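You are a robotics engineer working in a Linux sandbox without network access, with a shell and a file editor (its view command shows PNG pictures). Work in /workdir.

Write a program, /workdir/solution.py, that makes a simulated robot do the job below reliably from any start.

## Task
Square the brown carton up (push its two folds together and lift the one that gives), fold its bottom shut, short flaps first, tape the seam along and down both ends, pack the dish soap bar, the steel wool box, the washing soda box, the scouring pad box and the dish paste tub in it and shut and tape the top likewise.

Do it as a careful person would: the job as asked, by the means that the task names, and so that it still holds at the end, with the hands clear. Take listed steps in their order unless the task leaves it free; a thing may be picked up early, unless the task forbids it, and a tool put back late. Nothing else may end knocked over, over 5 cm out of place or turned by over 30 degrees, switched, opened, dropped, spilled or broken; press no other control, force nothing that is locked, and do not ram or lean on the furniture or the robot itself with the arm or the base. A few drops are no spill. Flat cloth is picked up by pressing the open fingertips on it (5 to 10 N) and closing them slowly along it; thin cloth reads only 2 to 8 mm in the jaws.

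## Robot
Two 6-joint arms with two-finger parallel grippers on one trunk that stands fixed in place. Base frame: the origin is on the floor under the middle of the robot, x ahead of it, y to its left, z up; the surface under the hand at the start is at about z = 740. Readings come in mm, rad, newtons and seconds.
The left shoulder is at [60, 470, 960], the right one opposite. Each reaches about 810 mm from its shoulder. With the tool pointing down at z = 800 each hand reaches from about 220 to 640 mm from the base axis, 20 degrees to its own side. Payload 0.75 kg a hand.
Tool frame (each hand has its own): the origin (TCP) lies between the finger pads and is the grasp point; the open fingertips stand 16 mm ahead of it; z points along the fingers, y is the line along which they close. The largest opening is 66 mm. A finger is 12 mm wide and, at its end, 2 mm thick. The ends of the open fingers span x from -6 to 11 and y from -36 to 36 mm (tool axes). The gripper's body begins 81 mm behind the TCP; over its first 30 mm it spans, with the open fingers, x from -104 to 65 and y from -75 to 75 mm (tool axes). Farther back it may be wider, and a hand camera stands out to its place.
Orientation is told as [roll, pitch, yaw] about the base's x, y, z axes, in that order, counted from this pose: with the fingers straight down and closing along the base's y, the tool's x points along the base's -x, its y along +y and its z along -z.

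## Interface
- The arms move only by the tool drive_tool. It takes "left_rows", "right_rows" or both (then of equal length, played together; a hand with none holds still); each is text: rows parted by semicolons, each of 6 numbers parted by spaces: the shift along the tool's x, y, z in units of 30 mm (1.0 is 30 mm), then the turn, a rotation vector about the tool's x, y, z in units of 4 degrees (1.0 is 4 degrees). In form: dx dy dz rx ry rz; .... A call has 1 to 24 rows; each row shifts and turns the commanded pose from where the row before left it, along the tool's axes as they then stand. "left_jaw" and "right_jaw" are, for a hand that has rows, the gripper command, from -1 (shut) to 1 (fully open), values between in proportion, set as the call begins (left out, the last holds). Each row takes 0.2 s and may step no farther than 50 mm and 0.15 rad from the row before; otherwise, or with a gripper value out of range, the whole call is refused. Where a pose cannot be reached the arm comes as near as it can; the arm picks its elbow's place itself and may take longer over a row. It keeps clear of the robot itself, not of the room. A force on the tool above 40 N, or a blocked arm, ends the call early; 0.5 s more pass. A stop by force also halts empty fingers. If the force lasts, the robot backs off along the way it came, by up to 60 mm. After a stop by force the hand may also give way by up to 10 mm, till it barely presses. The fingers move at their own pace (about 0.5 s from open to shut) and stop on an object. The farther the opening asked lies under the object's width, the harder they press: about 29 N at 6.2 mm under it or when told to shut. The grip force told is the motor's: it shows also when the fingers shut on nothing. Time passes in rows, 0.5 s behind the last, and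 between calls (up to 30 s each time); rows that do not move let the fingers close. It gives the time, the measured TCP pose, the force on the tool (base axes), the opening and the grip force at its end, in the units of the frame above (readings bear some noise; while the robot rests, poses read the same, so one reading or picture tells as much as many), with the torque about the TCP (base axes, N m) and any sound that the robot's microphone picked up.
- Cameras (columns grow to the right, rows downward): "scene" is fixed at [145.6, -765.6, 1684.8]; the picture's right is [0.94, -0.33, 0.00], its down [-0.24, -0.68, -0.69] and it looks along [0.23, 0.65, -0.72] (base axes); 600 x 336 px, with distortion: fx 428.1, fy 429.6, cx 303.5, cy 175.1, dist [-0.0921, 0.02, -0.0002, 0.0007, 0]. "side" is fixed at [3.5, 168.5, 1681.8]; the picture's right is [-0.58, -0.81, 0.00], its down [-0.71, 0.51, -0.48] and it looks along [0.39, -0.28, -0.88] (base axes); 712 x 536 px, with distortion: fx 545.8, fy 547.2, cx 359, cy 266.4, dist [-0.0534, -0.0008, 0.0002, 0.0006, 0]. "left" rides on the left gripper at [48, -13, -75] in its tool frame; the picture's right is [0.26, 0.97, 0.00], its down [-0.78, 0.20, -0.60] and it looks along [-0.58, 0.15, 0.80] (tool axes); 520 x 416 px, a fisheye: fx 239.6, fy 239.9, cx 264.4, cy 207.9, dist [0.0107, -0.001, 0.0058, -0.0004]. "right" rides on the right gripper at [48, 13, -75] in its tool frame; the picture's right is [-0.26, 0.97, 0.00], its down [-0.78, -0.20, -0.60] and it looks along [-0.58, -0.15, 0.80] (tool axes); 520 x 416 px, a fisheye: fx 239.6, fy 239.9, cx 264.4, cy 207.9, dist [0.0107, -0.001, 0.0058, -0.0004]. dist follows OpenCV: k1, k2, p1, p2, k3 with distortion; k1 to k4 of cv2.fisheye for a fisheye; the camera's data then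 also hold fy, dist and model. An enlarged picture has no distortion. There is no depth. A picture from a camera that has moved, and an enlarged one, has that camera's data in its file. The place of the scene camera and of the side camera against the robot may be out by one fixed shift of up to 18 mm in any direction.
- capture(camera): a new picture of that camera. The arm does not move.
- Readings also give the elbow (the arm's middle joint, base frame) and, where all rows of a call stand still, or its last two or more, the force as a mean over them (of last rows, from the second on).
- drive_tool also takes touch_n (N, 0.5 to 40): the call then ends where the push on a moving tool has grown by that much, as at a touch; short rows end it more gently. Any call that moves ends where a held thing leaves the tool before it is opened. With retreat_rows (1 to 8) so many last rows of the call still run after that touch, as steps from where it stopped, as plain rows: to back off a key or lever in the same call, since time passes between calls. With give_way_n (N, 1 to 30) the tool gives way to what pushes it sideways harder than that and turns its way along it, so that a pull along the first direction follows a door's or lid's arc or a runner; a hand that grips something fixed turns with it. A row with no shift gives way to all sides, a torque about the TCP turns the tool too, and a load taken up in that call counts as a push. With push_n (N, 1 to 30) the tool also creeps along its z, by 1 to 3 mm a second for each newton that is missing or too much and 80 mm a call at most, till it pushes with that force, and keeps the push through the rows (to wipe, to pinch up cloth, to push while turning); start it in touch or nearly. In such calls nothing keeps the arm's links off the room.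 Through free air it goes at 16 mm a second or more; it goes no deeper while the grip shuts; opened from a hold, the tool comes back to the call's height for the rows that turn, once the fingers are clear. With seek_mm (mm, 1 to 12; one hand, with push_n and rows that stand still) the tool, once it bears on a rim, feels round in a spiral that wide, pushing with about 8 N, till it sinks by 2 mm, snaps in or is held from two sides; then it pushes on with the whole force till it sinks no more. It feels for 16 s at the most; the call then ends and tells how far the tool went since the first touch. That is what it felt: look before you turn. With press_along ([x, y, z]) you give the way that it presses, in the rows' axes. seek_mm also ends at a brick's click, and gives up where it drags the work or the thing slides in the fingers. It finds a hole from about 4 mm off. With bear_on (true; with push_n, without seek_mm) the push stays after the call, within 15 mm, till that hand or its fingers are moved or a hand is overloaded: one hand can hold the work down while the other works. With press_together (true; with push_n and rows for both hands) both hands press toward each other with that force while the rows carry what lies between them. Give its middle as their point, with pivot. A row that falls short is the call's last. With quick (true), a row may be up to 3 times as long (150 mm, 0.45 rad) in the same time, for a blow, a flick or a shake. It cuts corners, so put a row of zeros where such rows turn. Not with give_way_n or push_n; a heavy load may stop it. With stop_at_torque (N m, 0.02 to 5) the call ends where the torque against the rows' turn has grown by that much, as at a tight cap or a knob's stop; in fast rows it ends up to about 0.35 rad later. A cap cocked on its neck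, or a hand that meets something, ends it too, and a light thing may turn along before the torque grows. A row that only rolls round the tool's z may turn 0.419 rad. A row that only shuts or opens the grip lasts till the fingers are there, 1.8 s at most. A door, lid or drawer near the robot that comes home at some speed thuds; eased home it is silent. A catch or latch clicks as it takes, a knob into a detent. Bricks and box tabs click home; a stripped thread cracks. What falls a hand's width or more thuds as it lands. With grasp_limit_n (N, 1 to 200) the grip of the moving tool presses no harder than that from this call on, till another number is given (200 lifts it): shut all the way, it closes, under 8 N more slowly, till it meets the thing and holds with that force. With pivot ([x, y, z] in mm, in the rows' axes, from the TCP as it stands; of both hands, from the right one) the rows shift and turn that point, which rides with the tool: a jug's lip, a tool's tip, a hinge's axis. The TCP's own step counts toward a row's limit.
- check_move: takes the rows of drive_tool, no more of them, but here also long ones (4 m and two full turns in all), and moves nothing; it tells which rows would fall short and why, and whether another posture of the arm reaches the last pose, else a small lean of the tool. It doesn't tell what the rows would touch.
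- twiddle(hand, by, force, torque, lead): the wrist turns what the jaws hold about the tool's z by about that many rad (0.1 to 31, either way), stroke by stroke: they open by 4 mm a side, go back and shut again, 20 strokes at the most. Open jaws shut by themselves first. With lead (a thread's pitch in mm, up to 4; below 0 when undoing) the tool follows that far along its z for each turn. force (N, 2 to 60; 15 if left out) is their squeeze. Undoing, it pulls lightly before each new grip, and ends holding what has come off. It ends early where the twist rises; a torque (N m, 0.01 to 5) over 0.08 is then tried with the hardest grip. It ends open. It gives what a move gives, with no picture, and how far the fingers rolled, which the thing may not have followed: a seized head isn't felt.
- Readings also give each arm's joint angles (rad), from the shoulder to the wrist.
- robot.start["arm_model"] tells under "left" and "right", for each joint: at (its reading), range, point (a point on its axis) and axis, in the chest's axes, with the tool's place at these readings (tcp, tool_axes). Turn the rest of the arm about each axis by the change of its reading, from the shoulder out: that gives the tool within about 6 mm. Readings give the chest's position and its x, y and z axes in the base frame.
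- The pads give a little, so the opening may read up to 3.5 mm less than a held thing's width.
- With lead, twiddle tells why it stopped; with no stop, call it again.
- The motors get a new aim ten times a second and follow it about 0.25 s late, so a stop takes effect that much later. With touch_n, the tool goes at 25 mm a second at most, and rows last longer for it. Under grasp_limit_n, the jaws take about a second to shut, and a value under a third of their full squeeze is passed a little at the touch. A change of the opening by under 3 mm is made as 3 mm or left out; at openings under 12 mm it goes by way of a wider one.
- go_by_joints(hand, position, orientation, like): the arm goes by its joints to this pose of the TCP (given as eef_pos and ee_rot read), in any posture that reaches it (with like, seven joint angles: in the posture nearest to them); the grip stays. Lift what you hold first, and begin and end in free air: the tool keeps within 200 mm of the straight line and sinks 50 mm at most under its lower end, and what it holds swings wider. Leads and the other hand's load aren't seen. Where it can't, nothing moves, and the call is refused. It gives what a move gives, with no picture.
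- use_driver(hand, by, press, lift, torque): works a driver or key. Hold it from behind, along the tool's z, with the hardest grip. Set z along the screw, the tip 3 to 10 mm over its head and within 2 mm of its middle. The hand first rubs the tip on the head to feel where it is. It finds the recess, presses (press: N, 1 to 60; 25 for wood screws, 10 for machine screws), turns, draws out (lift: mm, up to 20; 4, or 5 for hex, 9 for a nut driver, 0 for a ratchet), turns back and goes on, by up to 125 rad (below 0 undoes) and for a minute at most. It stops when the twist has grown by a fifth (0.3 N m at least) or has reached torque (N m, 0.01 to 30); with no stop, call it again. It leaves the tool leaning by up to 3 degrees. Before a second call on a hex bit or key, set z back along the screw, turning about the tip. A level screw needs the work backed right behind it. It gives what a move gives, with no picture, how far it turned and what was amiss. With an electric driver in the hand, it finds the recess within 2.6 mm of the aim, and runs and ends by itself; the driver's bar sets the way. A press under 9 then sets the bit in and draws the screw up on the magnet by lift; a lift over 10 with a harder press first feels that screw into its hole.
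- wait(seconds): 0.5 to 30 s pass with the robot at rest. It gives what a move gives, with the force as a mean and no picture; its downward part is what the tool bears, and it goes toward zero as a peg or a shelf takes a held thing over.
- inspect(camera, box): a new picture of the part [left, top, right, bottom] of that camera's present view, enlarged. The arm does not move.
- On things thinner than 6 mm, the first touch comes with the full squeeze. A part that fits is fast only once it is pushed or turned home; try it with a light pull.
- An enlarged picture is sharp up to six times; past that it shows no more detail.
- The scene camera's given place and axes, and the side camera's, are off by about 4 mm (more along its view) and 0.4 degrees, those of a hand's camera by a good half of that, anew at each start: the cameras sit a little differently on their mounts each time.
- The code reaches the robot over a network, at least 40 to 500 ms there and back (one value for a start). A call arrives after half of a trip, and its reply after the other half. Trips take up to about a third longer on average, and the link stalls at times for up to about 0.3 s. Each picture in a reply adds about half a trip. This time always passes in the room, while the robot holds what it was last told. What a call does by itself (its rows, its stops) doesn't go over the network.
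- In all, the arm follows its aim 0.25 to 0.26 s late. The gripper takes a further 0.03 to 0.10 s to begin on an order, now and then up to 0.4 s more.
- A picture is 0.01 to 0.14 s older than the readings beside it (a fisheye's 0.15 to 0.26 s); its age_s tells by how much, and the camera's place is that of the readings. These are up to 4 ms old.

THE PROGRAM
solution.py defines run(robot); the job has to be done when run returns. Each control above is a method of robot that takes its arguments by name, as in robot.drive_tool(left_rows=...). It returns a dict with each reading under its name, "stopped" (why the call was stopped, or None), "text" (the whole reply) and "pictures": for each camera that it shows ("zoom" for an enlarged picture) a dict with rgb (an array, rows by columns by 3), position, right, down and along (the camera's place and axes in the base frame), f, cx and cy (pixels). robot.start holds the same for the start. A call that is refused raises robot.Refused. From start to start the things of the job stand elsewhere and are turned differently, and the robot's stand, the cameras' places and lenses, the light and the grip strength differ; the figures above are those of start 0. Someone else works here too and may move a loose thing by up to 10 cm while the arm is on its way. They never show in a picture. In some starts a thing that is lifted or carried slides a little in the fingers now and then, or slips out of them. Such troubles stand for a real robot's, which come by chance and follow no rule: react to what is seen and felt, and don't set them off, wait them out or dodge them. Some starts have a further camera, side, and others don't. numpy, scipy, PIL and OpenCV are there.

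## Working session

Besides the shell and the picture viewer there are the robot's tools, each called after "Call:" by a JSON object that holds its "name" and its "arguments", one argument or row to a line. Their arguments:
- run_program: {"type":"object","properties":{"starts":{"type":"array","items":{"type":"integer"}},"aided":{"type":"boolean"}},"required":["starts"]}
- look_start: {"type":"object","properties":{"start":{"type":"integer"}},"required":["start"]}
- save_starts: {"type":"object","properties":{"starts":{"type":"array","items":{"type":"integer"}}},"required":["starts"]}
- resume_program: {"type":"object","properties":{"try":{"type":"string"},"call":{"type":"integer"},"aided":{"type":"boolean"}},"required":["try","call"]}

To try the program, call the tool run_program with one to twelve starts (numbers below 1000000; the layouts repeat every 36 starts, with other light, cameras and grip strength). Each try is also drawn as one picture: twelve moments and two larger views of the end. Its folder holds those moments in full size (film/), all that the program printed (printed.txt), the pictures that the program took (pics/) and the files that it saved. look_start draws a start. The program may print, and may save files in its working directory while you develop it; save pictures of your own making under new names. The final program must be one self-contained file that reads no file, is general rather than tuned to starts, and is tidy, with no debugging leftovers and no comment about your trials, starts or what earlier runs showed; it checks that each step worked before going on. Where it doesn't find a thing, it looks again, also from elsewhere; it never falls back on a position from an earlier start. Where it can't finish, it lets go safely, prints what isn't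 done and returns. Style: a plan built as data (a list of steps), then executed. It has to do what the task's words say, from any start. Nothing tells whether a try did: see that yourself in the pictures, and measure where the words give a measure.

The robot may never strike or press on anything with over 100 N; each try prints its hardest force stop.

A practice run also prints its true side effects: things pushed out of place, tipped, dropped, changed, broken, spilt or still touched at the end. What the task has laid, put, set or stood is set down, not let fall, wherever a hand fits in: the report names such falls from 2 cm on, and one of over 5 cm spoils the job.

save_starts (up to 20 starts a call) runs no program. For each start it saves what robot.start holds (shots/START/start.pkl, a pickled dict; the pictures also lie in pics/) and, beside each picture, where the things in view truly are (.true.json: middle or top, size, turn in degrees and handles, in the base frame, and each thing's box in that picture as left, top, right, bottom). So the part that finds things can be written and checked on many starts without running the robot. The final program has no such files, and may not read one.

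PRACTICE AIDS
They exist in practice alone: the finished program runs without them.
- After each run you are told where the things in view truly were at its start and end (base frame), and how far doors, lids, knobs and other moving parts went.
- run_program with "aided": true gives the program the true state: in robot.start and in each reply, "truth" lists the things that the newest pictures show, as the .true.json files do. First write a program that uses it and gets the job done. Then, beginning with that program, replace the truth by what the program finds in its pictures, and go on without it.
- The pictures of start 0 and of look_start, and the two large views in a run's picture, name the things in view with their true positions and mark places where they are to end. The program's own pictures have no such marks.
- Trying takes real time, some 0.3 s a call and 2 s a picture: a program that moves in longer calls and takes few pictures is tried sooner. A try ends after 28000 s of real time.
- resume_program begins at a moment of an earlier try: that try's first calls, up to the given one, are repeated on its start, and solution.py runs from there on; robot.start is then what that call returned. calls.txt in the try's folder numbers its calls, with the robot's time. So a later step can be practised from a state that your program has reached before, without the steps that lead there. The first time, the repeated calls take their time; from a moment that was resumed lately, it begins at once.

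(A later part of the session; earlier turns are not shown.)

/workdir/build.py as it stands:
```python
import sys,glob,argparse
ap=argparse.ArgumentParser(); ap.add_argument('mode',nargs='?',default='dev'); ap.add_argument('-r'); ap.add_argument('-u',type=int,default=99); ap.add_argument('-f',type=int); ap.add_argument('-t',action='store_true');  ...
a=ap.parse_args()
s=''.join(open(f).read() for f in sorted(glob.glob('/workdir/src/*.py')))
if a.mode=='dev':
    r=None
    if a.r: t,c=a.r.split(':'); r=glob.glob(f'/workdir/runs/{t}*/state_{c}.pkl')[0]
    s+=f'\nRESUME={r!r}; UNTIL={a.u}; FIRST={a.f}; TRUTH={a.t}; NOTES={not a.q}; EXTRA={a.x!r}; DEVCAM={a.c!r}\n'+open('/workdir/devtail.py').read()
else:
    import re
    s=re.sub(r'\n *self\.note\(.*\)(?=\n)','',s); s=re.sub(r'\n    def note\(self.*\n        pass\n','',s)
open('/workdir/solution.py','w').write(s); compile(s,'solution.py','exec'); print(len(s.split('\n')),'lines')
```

```bash
cd /workdir && ls && wc -l src/* build.py devtail.py truth_eyes.py
```

```text
__pycache__
ba.py
ba17.pkl
ba2.py
ba20.pkl
build.py
camerr.py
dev.py
devtail.py
fr.py
fr2.py
gl.py
kp.py
lay.py
layouts.pkl
lib.py
mont.py
off.py
pics
ra.py
reach.py
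runs
shots
solution.py
src
st.py
start0
tb.py
truth_eyes.py
v
vw.py
x.py
  117 src/a_geometry.py
   97 src/b_arms.py
  157 src/c_rig.py
  129 src/d_shapes.py
  153 src/e_views.py
   33 src/f_calibrate.py
  343 src/m_job.py
   12 build.py
   82 devtail.py
   29 truth_eyes.py
 1152 total
```

```bash
cd /workdir && cat src/a_geometry.py src/b_arms.py src/c_rig.py
```

```text
"""Square up a flat carton, tape its bottom, pack five things in it and tape its top."""
import cv2
import numpy as np

# ---------------------------------------------------------------- geometry

X, Y, Z = np.eye(3)
TABLE = 740.0
HANDS = ("left", "right")


class Trouble(Exception):
    """A step cannot go on."""


def vec(*values):
    return np.array(values, float)


def unit(v):
    return np.asarray(v, float) / np.linalg.norm(v)


def capped(v, length):
    return v * min(1, length / (np.linalg.norm(v) + 1e-9))


def sin(degrees):
    return np.sin(np.radians(degrees))


def cos(degrees):
    return np.cos(np.radians(degrees))


def wrap(degrees, period=360):
    return (degrees + period / 2) % period - period / 2


def heading(degrees):
    return vec(cos(degrees), sin(degrees), 0)


def bearing(v):
    return np.degrees(np.arctan2(v[1], v[0]))


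def at_height(p, z):
    return vec(p[0], p[1], z)


def rot_exp(v):
    return cv2.Rodrigues(np.asarray(v, float))[0]


def rot_log(R):
    v = vec(R[2, 1] - R[1, 2], R[0, 2] - R[2, 0], R[1, 0] - R[0, 1]) / 2
    s, c = np.linalg.norm(v), (np.trace(R) - 1) / 2
    if s < 1e-6:
        return v if c > 0 else cv2.Rodrigues(R)[0].ravel()
    return v * np.arctan2(s, c) / s


def turn(axis, degrees):
    return rot_exp(unit(axis) * np.radians(degrees))


def about_y(a):
    c, s = np.cos(a), np.sin(a)
    return np.array([[c, 0, s], [0, 1, 0], [-s, 0, c]])


def about_z(a):
    c, s = np.cos(a), np.sin(a)
    return np.array([[c, -s, 0], [s, c, 0], [0, 0, 1]])


def tool_frame(fingers, closing):
    """The hand's axes, given the way its fingers point and the line along which they close."""
    z = unit(fingers)
    y = unit(closing - z * (closing @ z))
    return np.c_[np.cross(y, z), y, z]


def pointing(azimuth, dip):
    """An upright hand whose fingers point toward the azimuth, dipped below the level."""
    return tool_frame(heading(azimuth) * cos(dip) - Z * sin(dip), heading(azimuth + 90))


def on_edge(azimuth, dip, side=1):
    """The same hand rolled a quarter turn, so that the flat of a fingertip is what touches."""
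    return pointing(azimuth, dip) @ about_z(side * np.pi / 2)


class Spot:
    """A place on the table with a heading; s runs along the heading and t to its left."""

    def __init__(self, centre, yaw):
        self.centre, self.yaw = at_height(centre, 0), yaw
        self.along, self.across = heading(yaw), heading(yaw + 90)

    def at(self, s, t, z):
        return self.centre + s * self.along + t * self.across + z * Z

    def place(self, points):
        return self.centre + points @ np.array([self.along, self.across, Z])

    def local(self, point):
        return np.array([self.along, self.across, Z]) @ (point - self.centre)

    def toward(self, other, share):
        return Spot(self.centre + share * (other.centre - self.centre), self.yaw + share * wrap(other.yaw - self.yaw))

    def near(self, other, mm, degrees):
        return np.linalg.norm(self.centre - other.centre) < mm and abs(wrap(self.yaw - other.yaw)) < degrees


# ---------------------------------------------------------------- arms

TIP = vec(3, 0, 16)                                    # fingertips in the tool frame
JOINT_STIFFNESS = vec(150, 200, 350, 55, 150, 20)      # N m / rad
JOINT_LAG = vec(2.5, 8, 7, 1, 4, 2) / 1000             # rad lost to friction
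SHOULDER_LIFT = vec(0, 1, 0, 0, 0, 0)                  # the joint that carries the arm's weight
NO_PUSH = np.zeros(6)
HAND_DOWN = np.diag([-1.0, 1, -1])
WRIST_BENT = vec(0, 0, 0, 0, 1, 0)                     # picks the usual one of the two wrist postures


class Arm:
    """Kinematics of one arm, and what it was last told."""

    def __init__(self, name, start):
        model = start["arm_model"][name]
        used = [0, 1, 3, 4, 5, 6]
        points = np.array(model["point"])[used]
        self.name = name
        self.shoulder = points[1] + start["chest position"]
        self.limits = np.array(model["range"])[used]
        self.upper = np.linalg.norm(points[2] - points[1])
        self.fore = np.linalg.norm(points[4] - points[2])
        self.hand = np.linalg.norm(np.array(model["tcp"]) - points[4])
        self.crank = np.arcsin(59.6 / self.upper)      # the upper arm is cranked forward
        self.signs = vec(-1, 1, 1, -1, 1, -1) if name == "left" else np.ones(6)   # the left arm counts mirrored
        self.set_errors(np.zeros(17))
        self.trim = np.zeros(6)
        self.way = np.zeros(6)                         # the way each joint last moved
        self.push = NO_PUSH
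        self.told = self.aim_q = None

    def set_errors(self, errors):
        """How the real arm departs from its drawing: in its joints, at its base and in its camera's seat."""
        self.errors, self.offset, self.base_shift, self.seat_shift = errors, errors[:6], errors[8:11], errors[14:]
        self.base_tilt, self.seat_turn = rot_exp([*errors[6:8], 0]), rot_exp(errors[11:14])

    def true_pose(self, q):
        """Where the tool truly is at these motor angles."""
        p, R = self.forward(q + self.offset)
        return self.shoulder + self.base_shift + self.base_tilt @ (p - self.shoulder), self.base_tilt @ R

    def true_angles(self, p, R, near=WRIST_BENT):
        """The motor angles that truly bring the tool to the pose."""
        p = self.shoulder + (p - self.shoulder - self.base_shift) @ self.base_tilt
        return self.inverse(p, self.base_tilt.T @ R, near) - self.offset

    def chain(self, q):
        base = about_z(q[0])
        upper = base @ about_y(q[1] + self.crank)
        fore = base @ about_y(q[1] + q[2])
        rolled = fore @ about_z(q[3])
        R = rolled @ about_y(q[4]) @ about_z(q[5])
        elbow = self.shoulder + self.upper * upper[:, 2]
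        wrist = elbow + self.fore * fore[:, 2]
        points = [self.shoulder, self.shoulder, elbow, wrist, wrist, wrist]
        axes = [Z, base[:, 1], base[:, 1], fore[:, 2], rolled[:, 1], R[:, 2]]
        return wrist + self.hand * R[:, 2], R, np.array(points), np.array(axes)

    def forward(self, q):
        return self.chain(q)[:2]

    def stretch(self, p, R):
        return np.linalg.norm(p - self.hand * R[:, 2] - self.shoulder)

    def solutions(self, p, R):
        """Both wrist postures that give the pose, whether or not the joints allow them."""
        w = p - self.hand * R[:, 2] - self.shoulder
        span = min(np.linalg.norm(w), self.upper + self.fore - 1e-6)
        bend = np.arccos((span ** 2 - self.upper ** 2 - self.fore ** 2) / (2 * self.upper * self.fore))
        lead = np.arctan2(self.fore * np.sin(bend), self.upper + self.fore * np.cos(bend))
        q0 = np.arctan2(w[1], w[0])
        q1 = np.arctan2(np.hypot(w[0], w[1]), w[2]) - lead - self.crank
        q2 = bend + self.crank
        M = (about_z(q0) @ about_y(q1 + q2)).T @ R
        pitch = np.arccos(np.clip(M[2, 2], -1, 1))
        return [vec(q0, q1, q2, np.arctan2(s * M[1, 2], s * M[0, 2]), s * pitch,
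                    np.arctan2(s * M[2, 1], -s * M[2, 0])) for s in (1, -1)]

    def inverse(self, p, R, near):
        return min(self.solutions(p, R), key=lambda q: abs(q[3] - near[3]) + 3 * abs(q[4] - near[4]))

    def room(self, q):
        """How far (rad) the posture is from the nearest joint limit."""
        return min((q - self.limits[:, 0]).min(), (self.limits[:, 1] - q).min())

    def reaches(self, waypoint, stretch=572):
        p, R = waypoint[:2]
        return self.stretch(p, R) < stretch and self.room(self.true_angles(p, R)) > 0.015

    def command(self, q, way, push):
        """The pose to ask for so that the soft joints come to rest at q while the tool exerts push."""
        p, _, points, axes = self.chain(q)
        torque = np.cross(axes, p - points) @ push[:3] / 1000 + axes @ push[3:]
        load = SHOULDER_LIFT * 1.3e-3 * np.hypot(*(points[4] - self.shoulder)[:2]) / 62
        sag = 1.385 * load - SHOULDER_LIFT * 4.9e-3
        return self.forward(q + (JOINT_LAG + load) * way - sag + self.trim + torque / JOINT_STIFFNESS)


def way(place, R, force=(0, 0, 0), point=TIP, moment=(0, 0, 0)):
    """A waypoint that brings a point of the tool to the place, where it exerts the force."""
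    lever = R @ point
    return place - lever, R, np.r_[force, moment + np.cross(lever, force) / 1000]


def shifted(waypoint, shift):
    return waypoint[0] + shift, waypoint[1], waypoint[2]


class Rig:
    """Both arms, driven through waypoints in true coordinates."""

    def __init__(self, robot):
        self.robot, self.now = robot, robot.start
        self.arms = {hand: Arm(hand, robot.start) for hand in HANDS}
        self.sounds = ""
        for hand in HANDS:
            self.take_over(hand)

    def call(self, name, **arguments):
        reply = getattr(self.robot, name)(**arguments)
        if "left_eef_pos" in reply:
            self.now = reply
        self.sounds += " ".join(line for line in reply["text"].split("\n") if "heard" in line)
        return reply

    def reading(self, hand):
        roll, pitch, yaw = self.now[hand + "_ee_rot"]
        R = about_z(yaw) @ about_y(pitch) @ rot_exp(X * roll) @ HAND_DOWN
        return vec(*self.now[hand + "_eef_pos"]), R

    def angles(self, hand):
        arm = self.arms[hand]
        return arm.inverse(*self.reading(hand), arm.signs * np.delete(self.now[hand + "_joint angles"], 2))

    def pose(self, hand):
        return self.arms[hand].true_pose(self.angles(hand))

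    def tip(self, hand, point=TIP):
        p, R = self.pose(hand)
        return p + R @ point

    def force(self, hand):
        return vec(*self.now[hand + "_force"])

    def opening(self, hand):
        return self.now[hand + "_grip_width"]

    def aim(self, hand):
        arm = self.arms[hand]
        return (*arm.true_pose(arm.aim_q), arm.push)

    def take_over(self, hand):
        """Go on from the measured pose, which is what the robot is holding."""
        arm = self.arms[hand]
        arm.told, arm.aim_q = self.reading(hand), self.angles(hand)
        arm.way, arm.push = np.zeros(6), NO_PUSH

    def leg(self, hand, start, q, goal):
        """The way between two waypoints, as a function of the share done: straight, or by the joints in a wide turn."""
        arm = self.arms[hand]
        spin = rot_log(start[1].T @ goal[1])
        change = arm.true_angles(*goal[:2]) - q

        def at(share):
            p, R = start[0] + (goal[0] - start[0]) * share, start[1] @ rot_exp(spin * share)
            if np.linalg.norm(spin) > 0.7 and 0 < share < 1:
                swung, R = arm.true_pose(q + change * share)
                p = at_height(swung, max(swung[2], p[2]))
            return p, R, start[2] + (goal[2] - start[2]) * share
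        return at

    def move(self, left=(), right=(), step=30, spin=7, hold=0, jaws=None, **options):
        """Run the hands through their waypoints together. Tells whether they went all the way."""
        routes = {hand: route for hand, route in zip(HANDS, (left, right)) if len(route)}
        rows = {hand: [(self.aim(hand), self.arms[hand].aim_q, self.arms[hand].way)] for hand in routes}
        for index in range(max(map(len, routes.values()))):
            count, legs = 1, {}
            for hand, route in routes.items():
                goal, (start, q, _) = route[min(index, len(route) - 1)], rows[hand][-1]
                legs[hand] = self.leg(hand, start, q, goal)
                marks = [legs[hand](share) for share in np.linspace(0, 1, 7)]
                for a, b in zip(marks, marks[1:]):
                    needs = (np.linalg.norm(b[0] - a[0]) / step, np.degrees(np.linalg.norm(rot_log(a[1].T @ b[1]))) / spin,
                             np.linalg.norm(b[2][:3] - a[2][:3]) / 4)
                    count = max(count, int(np.ceil(6 * max(needs) - 1e-6)))
            for hand in routes:
                for k in range(1, count + 1):
                    waypoint, (_, before, trend) = legs[hand](k / count), rows[hand][-1]
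                    q = self.arms[hand].true_angles(*waypoint[:2], before)
                    rows[hand].append((waypoint, q, np.clip(trend + (q - before) / 0.005, -1, 1)))
        return self.play({hand: found[1:] + found[-1:] * hold for hand, found in rows.items()}, jaws or {}, options)

    def play(self, rows, jaws, options):
        total = len(next(iter(rows.values())))
        for part in np.array_split(np.arange(total), -(-total // 24)):
            arguments = dict(options)
            for hand in rows:
                arm, words = self.arms[hand], []
                for index in part:
                    (_, _, arm.push), arm.aim_q, arm.way = rows[hand][index]
                    (p, R), (goal_p, goal_R) = arm.told, arm.command(arm.aim_q, arm.way, arm.push)
                    shift, spin = capped(R.T @ (goal_p - p), 49), capped(rot_log(R.T @ goal_R), 0.148)
                    words.append(" ".join(f"{x:.5f}" for x in np.r_[shift / 30, np.degrees(spin) / 4]))
                    arm.told = p + R @ shift, R @ rot_exp(spin)
                arguments[hand + "_rows"] = ";".join(words)
                if hand in jaws:
                    arguments[hand + "_jaw"] = float(np.clip(jaws[hand] / 33 - 1, -1, 1))
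            reply = self.call("drive_tool", **arguments)
            if reply["stopped"] or "out of reach" in reply["text"]:
                self.regain(rows, reply)
                return False
        return True

    def regain(self, hands, reply):
        """After a call that ended early, make the robot hold a pose that is known."""
        if "now the measured one" in reply["text"]:
            for hand in HANDS:
                self.take_over(hand)
            return
        for hand in hands:
            self.take_over(hand)
            try:
                self.call("go_by_joints", hand=hand, position=list(self.now[hand + "_eef_pos"]),
                          orientation=list(self.now[hand + "_ee_rot"]), like=list(self.now[hand + "_joint angles"]))
            except self.robot.Refused:
                pass

    def go(self, hand, *route, jaw=None, **options):
        return self.move(**{hand: route}, jaws=None if jaw is None else {hand: jaw}, **options)

    def shift(self, hand, by, **options):
        return self.go(hand, shifted(self.aim(hand), by), **options)

    def grip(self, hand, width, **options):
        return self.go(hand, self.aim(hand), jaw=width, hold=2, **options)

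    def settle(self, *hands, within=1.5):
        """Work off what friction and sag have left of the way, in free air."""
        for _ in range(3):
            rows = {}
            for hand in hands:
                arm = self.arms[hand]
                if np.linalg.norm(self.pose(hand)[0] - self.aim(hand)[0]) > within:
                    error = arm.aim_q - self.angles(hand)
                    large = abs(error) > 0.0015
                    arm.trim = np.clip(arm.trim + error * large * np.where(error * arm.way > 0, 1, 0.5), -0.04, 0.04)
                    rows[hand] = [(self.aim(hand), arm.aim_q, np.where(large, np.sign(error), arm.way))] * 2
            if not rows:
                return
            self.play(rows, {}, {})

    def wait(self, seconds):
        self.call("wait", seconds=seconds)
```

```bash
cd /workdir && cat src/d_shapes.py src/e_views.py src/f_calibrate.py
```

```text
# ---------------------------------------------------------------- shapes
# A shape is a list of convex prisms; a prism is an array of its two end rings of corners.

BOARD, FLAP = 3.5, 70
HINGE_HEIGHTS = (50.75, 47.25)                         # long and short flaps, from the carton's middle
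UPRIGHT, SHUT = (0, 0, 0, 0), (90, 90, 90, 90)         # flap angles: long, short, long, short


def slab(corner, a, b, c):
    ring = corner + np.array([0 * a, a, a + b, b])
    return np.array([ring, ring + c])


def block(middle, size):
    return slab(middle - size / 2, *np.diag(size))


def drum(foot, radius, height):
    ring = foot + 1.006 * radius * np.array([heading(angle) for angle in range(0, 360, 15)])
    return np.array([ring, ring + height * Z])


def carton(fold, upper, lower):
    """Walls and flaps about the carton's middle, its axis along z; fold is the angle between the walls."""
    slant = 70 * heading(180 - fold)
    corners = [-100 * X - slant, 100 * X - slant, 100 * X + slant, -100 * X + slant]
    panels = []
    for k, (a, b) in enumerate(zip(corners, corners[1:] + corners[:1])):
        run, half = unit(b - a), HINGE_HEIGHTS[k % 2]
        out = vec(run[1], -run[0], 0)
        panels.append(slab(a - half * Z, b - a, 2 * half * Z, BOARD * out))
        for up, angle in ((Z, upper[k]), (-Z, lower[k])):
            face = out * cos(angle) + up * sin(angle)
            panels.append(slab(a + 3 * run + half * up + BOARD / 2 * (out - face), b - a - 6 * run,
                               FLAP * (up * cos(angle) - out * sin(angle)), BOARD * face))
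    return panels


def lying_carton(fold):
    return [panel[..., [0, 2, 1]] + (TABLE + BOARD + 70 * sin(fold)) * Z for panel in carton(fold, UPRIGHT, UPRIGHT)]


def standing_carton(hinge, upper):
    """The carton with its upper long hinges at that height: on its open flaps, or on a closed end."""
    lower = UPRIGHT if hinge > TABLE + 140 else SHUT
    return [panel + (hinge - HINGE_HEIGHTS[0]) * Z for panel in carton(90, upper, lower)]


def lying_gun():
    """The red parts of the tape gun, from the middle of its roll, headed toward its roller."""
    return [drum(793.5 * Z, 37.3, 1), block(vec(-125, -26, 769), vec(127, 18.5, 35))]


class Good:
    """One of the things to pack."""

    def __init__(self, name, size, colour, also="", is_round=False):
        self.name, self.size, self.is_round = name, vec(*size), is_round
        self.colour, self.colours = colour, colour + " " + also

    def shape(self, foot=TABLE):
        if self.is_round:
            return [drum(foot * Z, self.size[0] / 2, self.size[2])]
        return [block((foot + self.size[2] / 2) * Z, self.size)]


SOAP = Good("dish soap bar", (80, 50, 30), "yellow", "green white")
WOOL = Good("steel wool box", (75, 50, 40), "blue", "white")
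SODA = Good("washing soda box", (70, 45, 36), "red", "white")
PADS = Good("scouring pad box", (80, 50, 38), "green", "white")
TUB = Good("dish paste tub", (57, 57, 38), "orange", is_round=True)
GOODS = (SODA, WOOL, SOAP, TUB, PADS)


def placed(shape, pose):
    spot = Spot(pose[:2], pose[2])
    return [spot.place(prism) for prism in shape]


def edge_points(shape, spacing):
    """Points along all edges of a shape, as pairs of corner numbers and the share of the way between them."""
    pairs, first = [], 0
    for prism in shape:
        count = prism.shape[1]
        ring, following = first + np.arange(count), first + (np.arange(count) + 1) % count
        pairs += [np.c_[ring, following], np.c_[ring, following] + count, np.c_[ring, ring + count]]
        first += 2 * count
    pairs, corners = np.concatenate(pairs), corners_of(shape)
    counts = np.round(np.linalg.norm(corners[pairs[:, 0]] - corners[pairs[:, 1]], axis=1) / spacing + 0.1).astype(int)
    return np.repeat(pairs, counts, axis=0), np.concatenate([(np.arange(n) + 0.5) / max(n, 1) for n in counts])[:, None]


def corners_of(shape):
    return np.concatenate([prism.reshape(-1, 3) for prism in shape])


def between(corners, pairs, shares):
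    return corners[pairs[:, 0]] * (1 - shares) + corners[pairs[:, 1]] * shares


def struck(shape, eye, points, depth=np.inf):
    """Which of the rays from the eye through the points meet the shape, before that multiple of their length."""
    hit = np.zeros(len(points), bool)
    for ring, other in shape:
        cap = np.cross(ring[1] - ring[0], ring[2] - ring[1])
        normals = np.vstack([np.cross(np.roll(ring, -1, axis=0) - ring, other - ring), cap, cap])
        anchors = np.vstack([ring, ring[0], other[0]])
        normals *= np.sign(((anchors - (ring + other).mean(0) / 2) * normals).sum(1))[:, None]
        slopes = (points - eye) @ normals.T + 1e-9
        reach = ((anchors - eye) * normals).sum(1) / slopes
        enter = np.where(slopes < 0, reach, 0).max(1)
        hit |= enter < np.minimum(np.where(slopes > 0, reach, np.inf).min(1), depth)
    return hit


def outline(shape, eye, spacing, hidden_by=()):
    """The edge points of a shape that stand against the background, and the way out from each."""
    pairs, shares = edge_points(shape, spacing)
    corners = corners_of(shape)
    out = np.cross(corners[pairs[:, 1]] - corners[pairs[:, 0]], between(corners, pairs, shares) - eye)
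    out /= np.linalg.norm(out, axis=1)[:, None]
    pairs, shares, out = np.r_[pairs, pairs], np.r_[shares, shares], np.r_[out, -out]
    for margin in (0.3, 3.5):
        free = ~struck(shape, eye, between(corners, pairs, shares) + margin * out)
        pairs, shares, out = pairs[free], shares[free], out[free]
    free = ~struck(hidden_by, eye, between(corners, pairs, shares), 1)
    return pairs[free], shares[free], out[free]


# ---------------------------------------------------------------- pictures

ARM_ERRORS = np.r_[[0.04] * 6, [0.008] * 2, [3.0] * 3, [0.005] * 3, [2.5] * 3]   # their usual sizes
TABLE_TINT = vec(-0.17, -0.12)                         # log(R/G) and log(B/G) of the table top under white light
COLOURS = {                                            # hue and its spread (degrees), least and most saturation
    "table": (215, 42, 0.10, 0.42), "card": (297, 36, 0.20, 0.95), "tape": (297, 25, 0.55, 9),
    "red": (353, 24, 0.42, 9), "blue": (137, 35, 0.42, 9), "yellow": (270, 13, 0.40, 9),
    "orange": (298, 16, 0.55, 9), "green": (220, 35, 0.45, 9), "white": (0, 999, -1, 0.10),
}


def ramp(value, width):
    return np.clip(0.5 + value / width, 0, 1)


class View:
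    """A picture from a hand's camera, and the joint readings that it was taken at."""

    def __init__(self, arm, angles, picture):
        self.arm, self.angles, self.lens = arm, angles, picture
        p, R = arm.forward(angles)
        self.seat = R.T @ (picture["position"] - p)
        self.facing = R.T @ np.c_[picture["right"], picture["down"], picture["along"]]
        self.locate()
        self.rgb = cv2.GaussianBlur(picture["rgb"].astype(np.float32), (0, 0), 0.7)
        logs = np.log(self.rgb + 8)
        self.tint = logs[..., [0, 2]] - logs[..., [1]]

    def locate(self):
        p, R = self.arm.true_pose(self.angles)
        self.eye, self.axes = p + R @ (self.seat + self.arm.seat_shift), R @ self.arm.seat_turn @ self.facing

    def table_colour(self):
        """Tint and brightness of the bare table in this picture, if enough of it shows."""
        grid = np.stack(np.meshgrid(np.arange(280, 740, 8), np.arange(-400, 240, 8), TABLE), -1).reshape(-1, 3)
        pixels = self.project(grid)
        tint, rgb = self.sample(self.tint, pixels), self.sample(self.rgb, pixels)
        bare = (tint[:, 0] < -0.05) & (tint[:, 0] > -0.4) & (tint[:, 1] < 0) & (tint[:, 1] > -0.35) & (rgb[:, 1] > 55)
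        unclipped = bare & (rgb[:, 1] < 245)
        if bare.sum() > 100:
            return np.median(tint[unclipped if unclipped.sum() > 40 else bare], axis=0), np.median(rgb[bare, 1])

    def balance(self, table_tint, brightness):
        tint = self.tint - table_tint + TABLE_TINT
        self.hue = np.degrees(np.arctan2(tint[..., 1], tint[..., 0])).astype(np.float32)
        self.saturation = np.linalg.norm(tint, axis=2).astype(np.float32)
        dark = ((self.rgb.max(2) < 0.45 * brightness) & (self.saturation < 0.25)).astype(np.uint8)
        robot = cv2.morphologyEx(cv2.morphologyEx(dark, cv2.MORPH_OPEN, np.ones((5, 5))), cv2.MORPH_CLOSE, np.ones((9, 9)))
        self.blocked = cv2.dilate(robot, np.ones((5, 5))) > 0
        self.maps = {}

    def coloured(self, colours):
        """How surely each pixel has one of the colours; not a number where the robot is in the way."""
        if colours not in self.maps:
            names = colours.split()
            shares = [ramp(spread - abs(wrap(self.hue - hue)), 14) * ramp(self.saturation - least, 0.1)
                      * ramp(most - self.saturation, 0.1) for hue, spread, least, most in map(COLOURS.get, names)]
            self.maps[colours] = np.where(self.blocked, np.nan, np.max(shares, axis=0)).astype(np.float32)
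        return self.maps[colours]

    def project(self, points):
        ray, lens = (points - self.eye) @ self.axes, self.lens
        radius = np.hypot(ray[..., 0], ray[..., 1]) + 1e-9
        angle = np.minimum(np.arctan2(radius, ray[..., 2]), 1.6)
        scale = angle * np.polyval([*lens["dist"][::-1], 1], angle ** 2) / radius
        return ray[..., :2] * scale[..., None] * [lens["f"], lens["fy"]] + [lens["cx"], lens["cy"]]

    @staticmethod
    def sample(image, pixels):
        grid = pixels.reshape(len(pixels), -1, 2).astype(np.float32)
        values = cv2.remap(image, grid, None, cv2.INTER_LINEAR, borderValue=(np.nan,) * 3)
        return values.reshape(pixels.shape[:-1] + image.shape[2:])

    def share(self, colours, points):
        return self.sample(self.coloured(colours), self.project(points))

    def edges(self, colours, points, out, reach):
        """Look along the way out from each point for the place where the colour ends."""
        pixels = self.project(points)
        tangent = self.project(points + np.cross(out, points - self.eye) / 300) - pixels
        normals = tangent[:, ::-1] * [1, -1] / np.linalg.norm(tangent, axis=1)[:, None]
        normals *= np.sign(((self.project(points + out) - pixels) * normals).sum(1))[:, None]
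        steps = np.arange(-reach - 4, reach + 5)
        profile = self.sample(self.coloured(colours), pixels[:, None] + steps[:, None] * normals[:, None])
        means = (profile[:, :-2] + profile[:, 1:-1] + profile[:, 2:]) / 3
        drop = means[:, :-4] - means[:, 4:]
        best = np.nan_to_num(drop * (1 - 0.3 * (steps[3:-3] / (reach + 1)) ** 2)).argmax(1)
        pixels = pixels + steps[3:-3][best, None] * normals
        fine = np.arange(-3, 3.1, 0.5)
        change = np.linalg.norm(np.diff(self.sample(self.rgb, pixels[:, None] + fine[:, None] * normals[:, None]), axis=1), axis=2)
        weights = np.nan_to_num(change) ** 3 + 1e-6
        pixels += (weights @ (fine[1:] - 0.25) / weights.sum(1))[:, None] * normals
        return pixels, normals, drop[np.arange(len(best)), best] > 0.45, np.isfinite(drop[:, reach + 1])


def search(views, shape, colours, guess, span, turns, step):
    """The pose near the guess at which the shape's outline best parts the colour from the rest."""
    ticks = np.arange(-span, span + 1, step)
    shifts = np.stack(np.meshgrid(ticks, ticks, 0), -1).reshape(-1, 1, 3)
    found = []
    for yaw in guess[2] + np.array(turns):
        solids, score, total = placed(shape, [*guess[:2], yaw]), 0, 1
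        for view in views:
            pairs, shares, out = outline(solids, view.eye, min(2.5 * step, 25))
            points = between(corners_of(solids), pairs, shares) + shifts
            contrast = view.share(colours, points - step * out) - view.share(colours, points + step * out)
            score, total = score + np.nansum(contrast, axis=1), total + len(out)
        found.append((score.max() / total, *(guess[:2] + shifts[score.argmax(), 0, :2]), yaw))
    return vec(*max(found)[1:]), max(found)[0]


def match(view, solids, colours, reach, hidden_by=()):
    """Edge points of the solids, where the picture shows them, and how many of them were in plain view."""
    pairs, shares, out = outline(solids, view.eye, 6, hidden_by)
    if not len(out):
        return (pairs, shares, np.zeros((0, 2)), np.zeros((0, 2))), 0
    pixels, normals, found, in_view = view.edges(colours, between(corners_of(solids), pairs, shares), out, reach)
    return (pairs[found], shares[found], pixels[found], normals[found]), in_view.sum()


def misses(view, corners, matches):
    pairs, shares, pixels, normals = matches
    return ((view.project(between(corners, pairs, shares)) - pixels) * normals).sum(1)


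def adjust(errors, values, scales, tolerance, prior):
    """Least squares that shrugs off outliers and stays within about the scales of the prior."""
    for _ in range(2):
        error = errors(values)
        slopes = np.array([errors(values + nudge) - error for nudge in np.diag(scales / 1000)]).T * 1000
        change = np.zeros(len(values))
        for _ in range(8):
            weighted = slopes.T / (tolerance ** 2 + (error + slopes @ change) ** 2) / 8
            change = -np.linalg.solve(weighted @ slopes + np.eye(len(values)), weighted @ error + (values - prior) / scales)
        values = values + change * scales
    return values


def refine(views, model, colours, values, scales, hidden_by=()):
    """Fit the model's values to the edges in the views. Gives them, and the share and count of edge points that agree."""
    prior = values
    for reach in (9, 5, 3):
        matched = [match(view, model(values), colours, reach, hidden_by) for view in views]

        def errors(trial):
            corners = corners_of(model(trial))
            return np.concatenate([misses(view, corners, matches) for view, (matches, _) in zip(views, matched)])

        values = adjust(errors, values, scales, reach / 3, prior)
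    agreeing = (abs(errors(values)) < 2.5).sum()
    return values, agreeing / (1 + sum(count for _, count in matched)), agreeing


def calibrate(views, arms, things):
    """Find the arms' joint offsets and the cameras' seats that make all views agree on the things.

    things: (shape, colours, rough pose) each. Gives their poses and the share of edge points that agree.
    """
    def unpack(values):
        for hand, errors in zip(HANDS, values[:34].reshape(2, 17)):
            arms[hand].set_errors(errors)
        for view in views:
            view.locate()
        return [placed(shape, pose) for (shape, _, _), pose in zip(things, values[34:].reshape(-1, 3))]

    def errors(values):
        corners = [corners_of(solids) for solids in unpack(values)]
        return np.concatenate([misses(view, corners[k], matches) for view, k, matches in matched])

    def roughly(view, shape, colours, pose):
        pose, score = search([view], shape, colours, pose, 63, (-8, -4, 0, 4, 8), 7)
        matches = match(view, placed(shape, pose), colours, 10)[0]
        return [part[:999 * (score > 0.2)] for part in matches]

    values = np.concatenate([arms[hand].errors for hand in HANDS] + [pose for _, _, pose in things])
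    prior, scales = values, np.r_[np.tile(ARM_ERRORS, 2), np.tile([50, 50, 10], len(things))]
    matched = [(view, k, roughly(view, *thing)) for view in views for k, thing in enumerate(things)]
    values = adjust(errors, values, scales, 5, prior)
    for reach in (10, 5, 3):
        found = [(view, k, *match(view, solids, things[k][1], reach)) for k, solids in enumerate(unpack(values)) for view in views]
        matched = [entry[:3] for entry in found]
        values = adjust(errors, values, scales, reach / 3, prior)
    agreeing = (abs(errors(values)) < 2.5).sum() / (1 + sum(entry[3] for entry in found))
    return values[34:].reshape(-1, 3), agreeing
```

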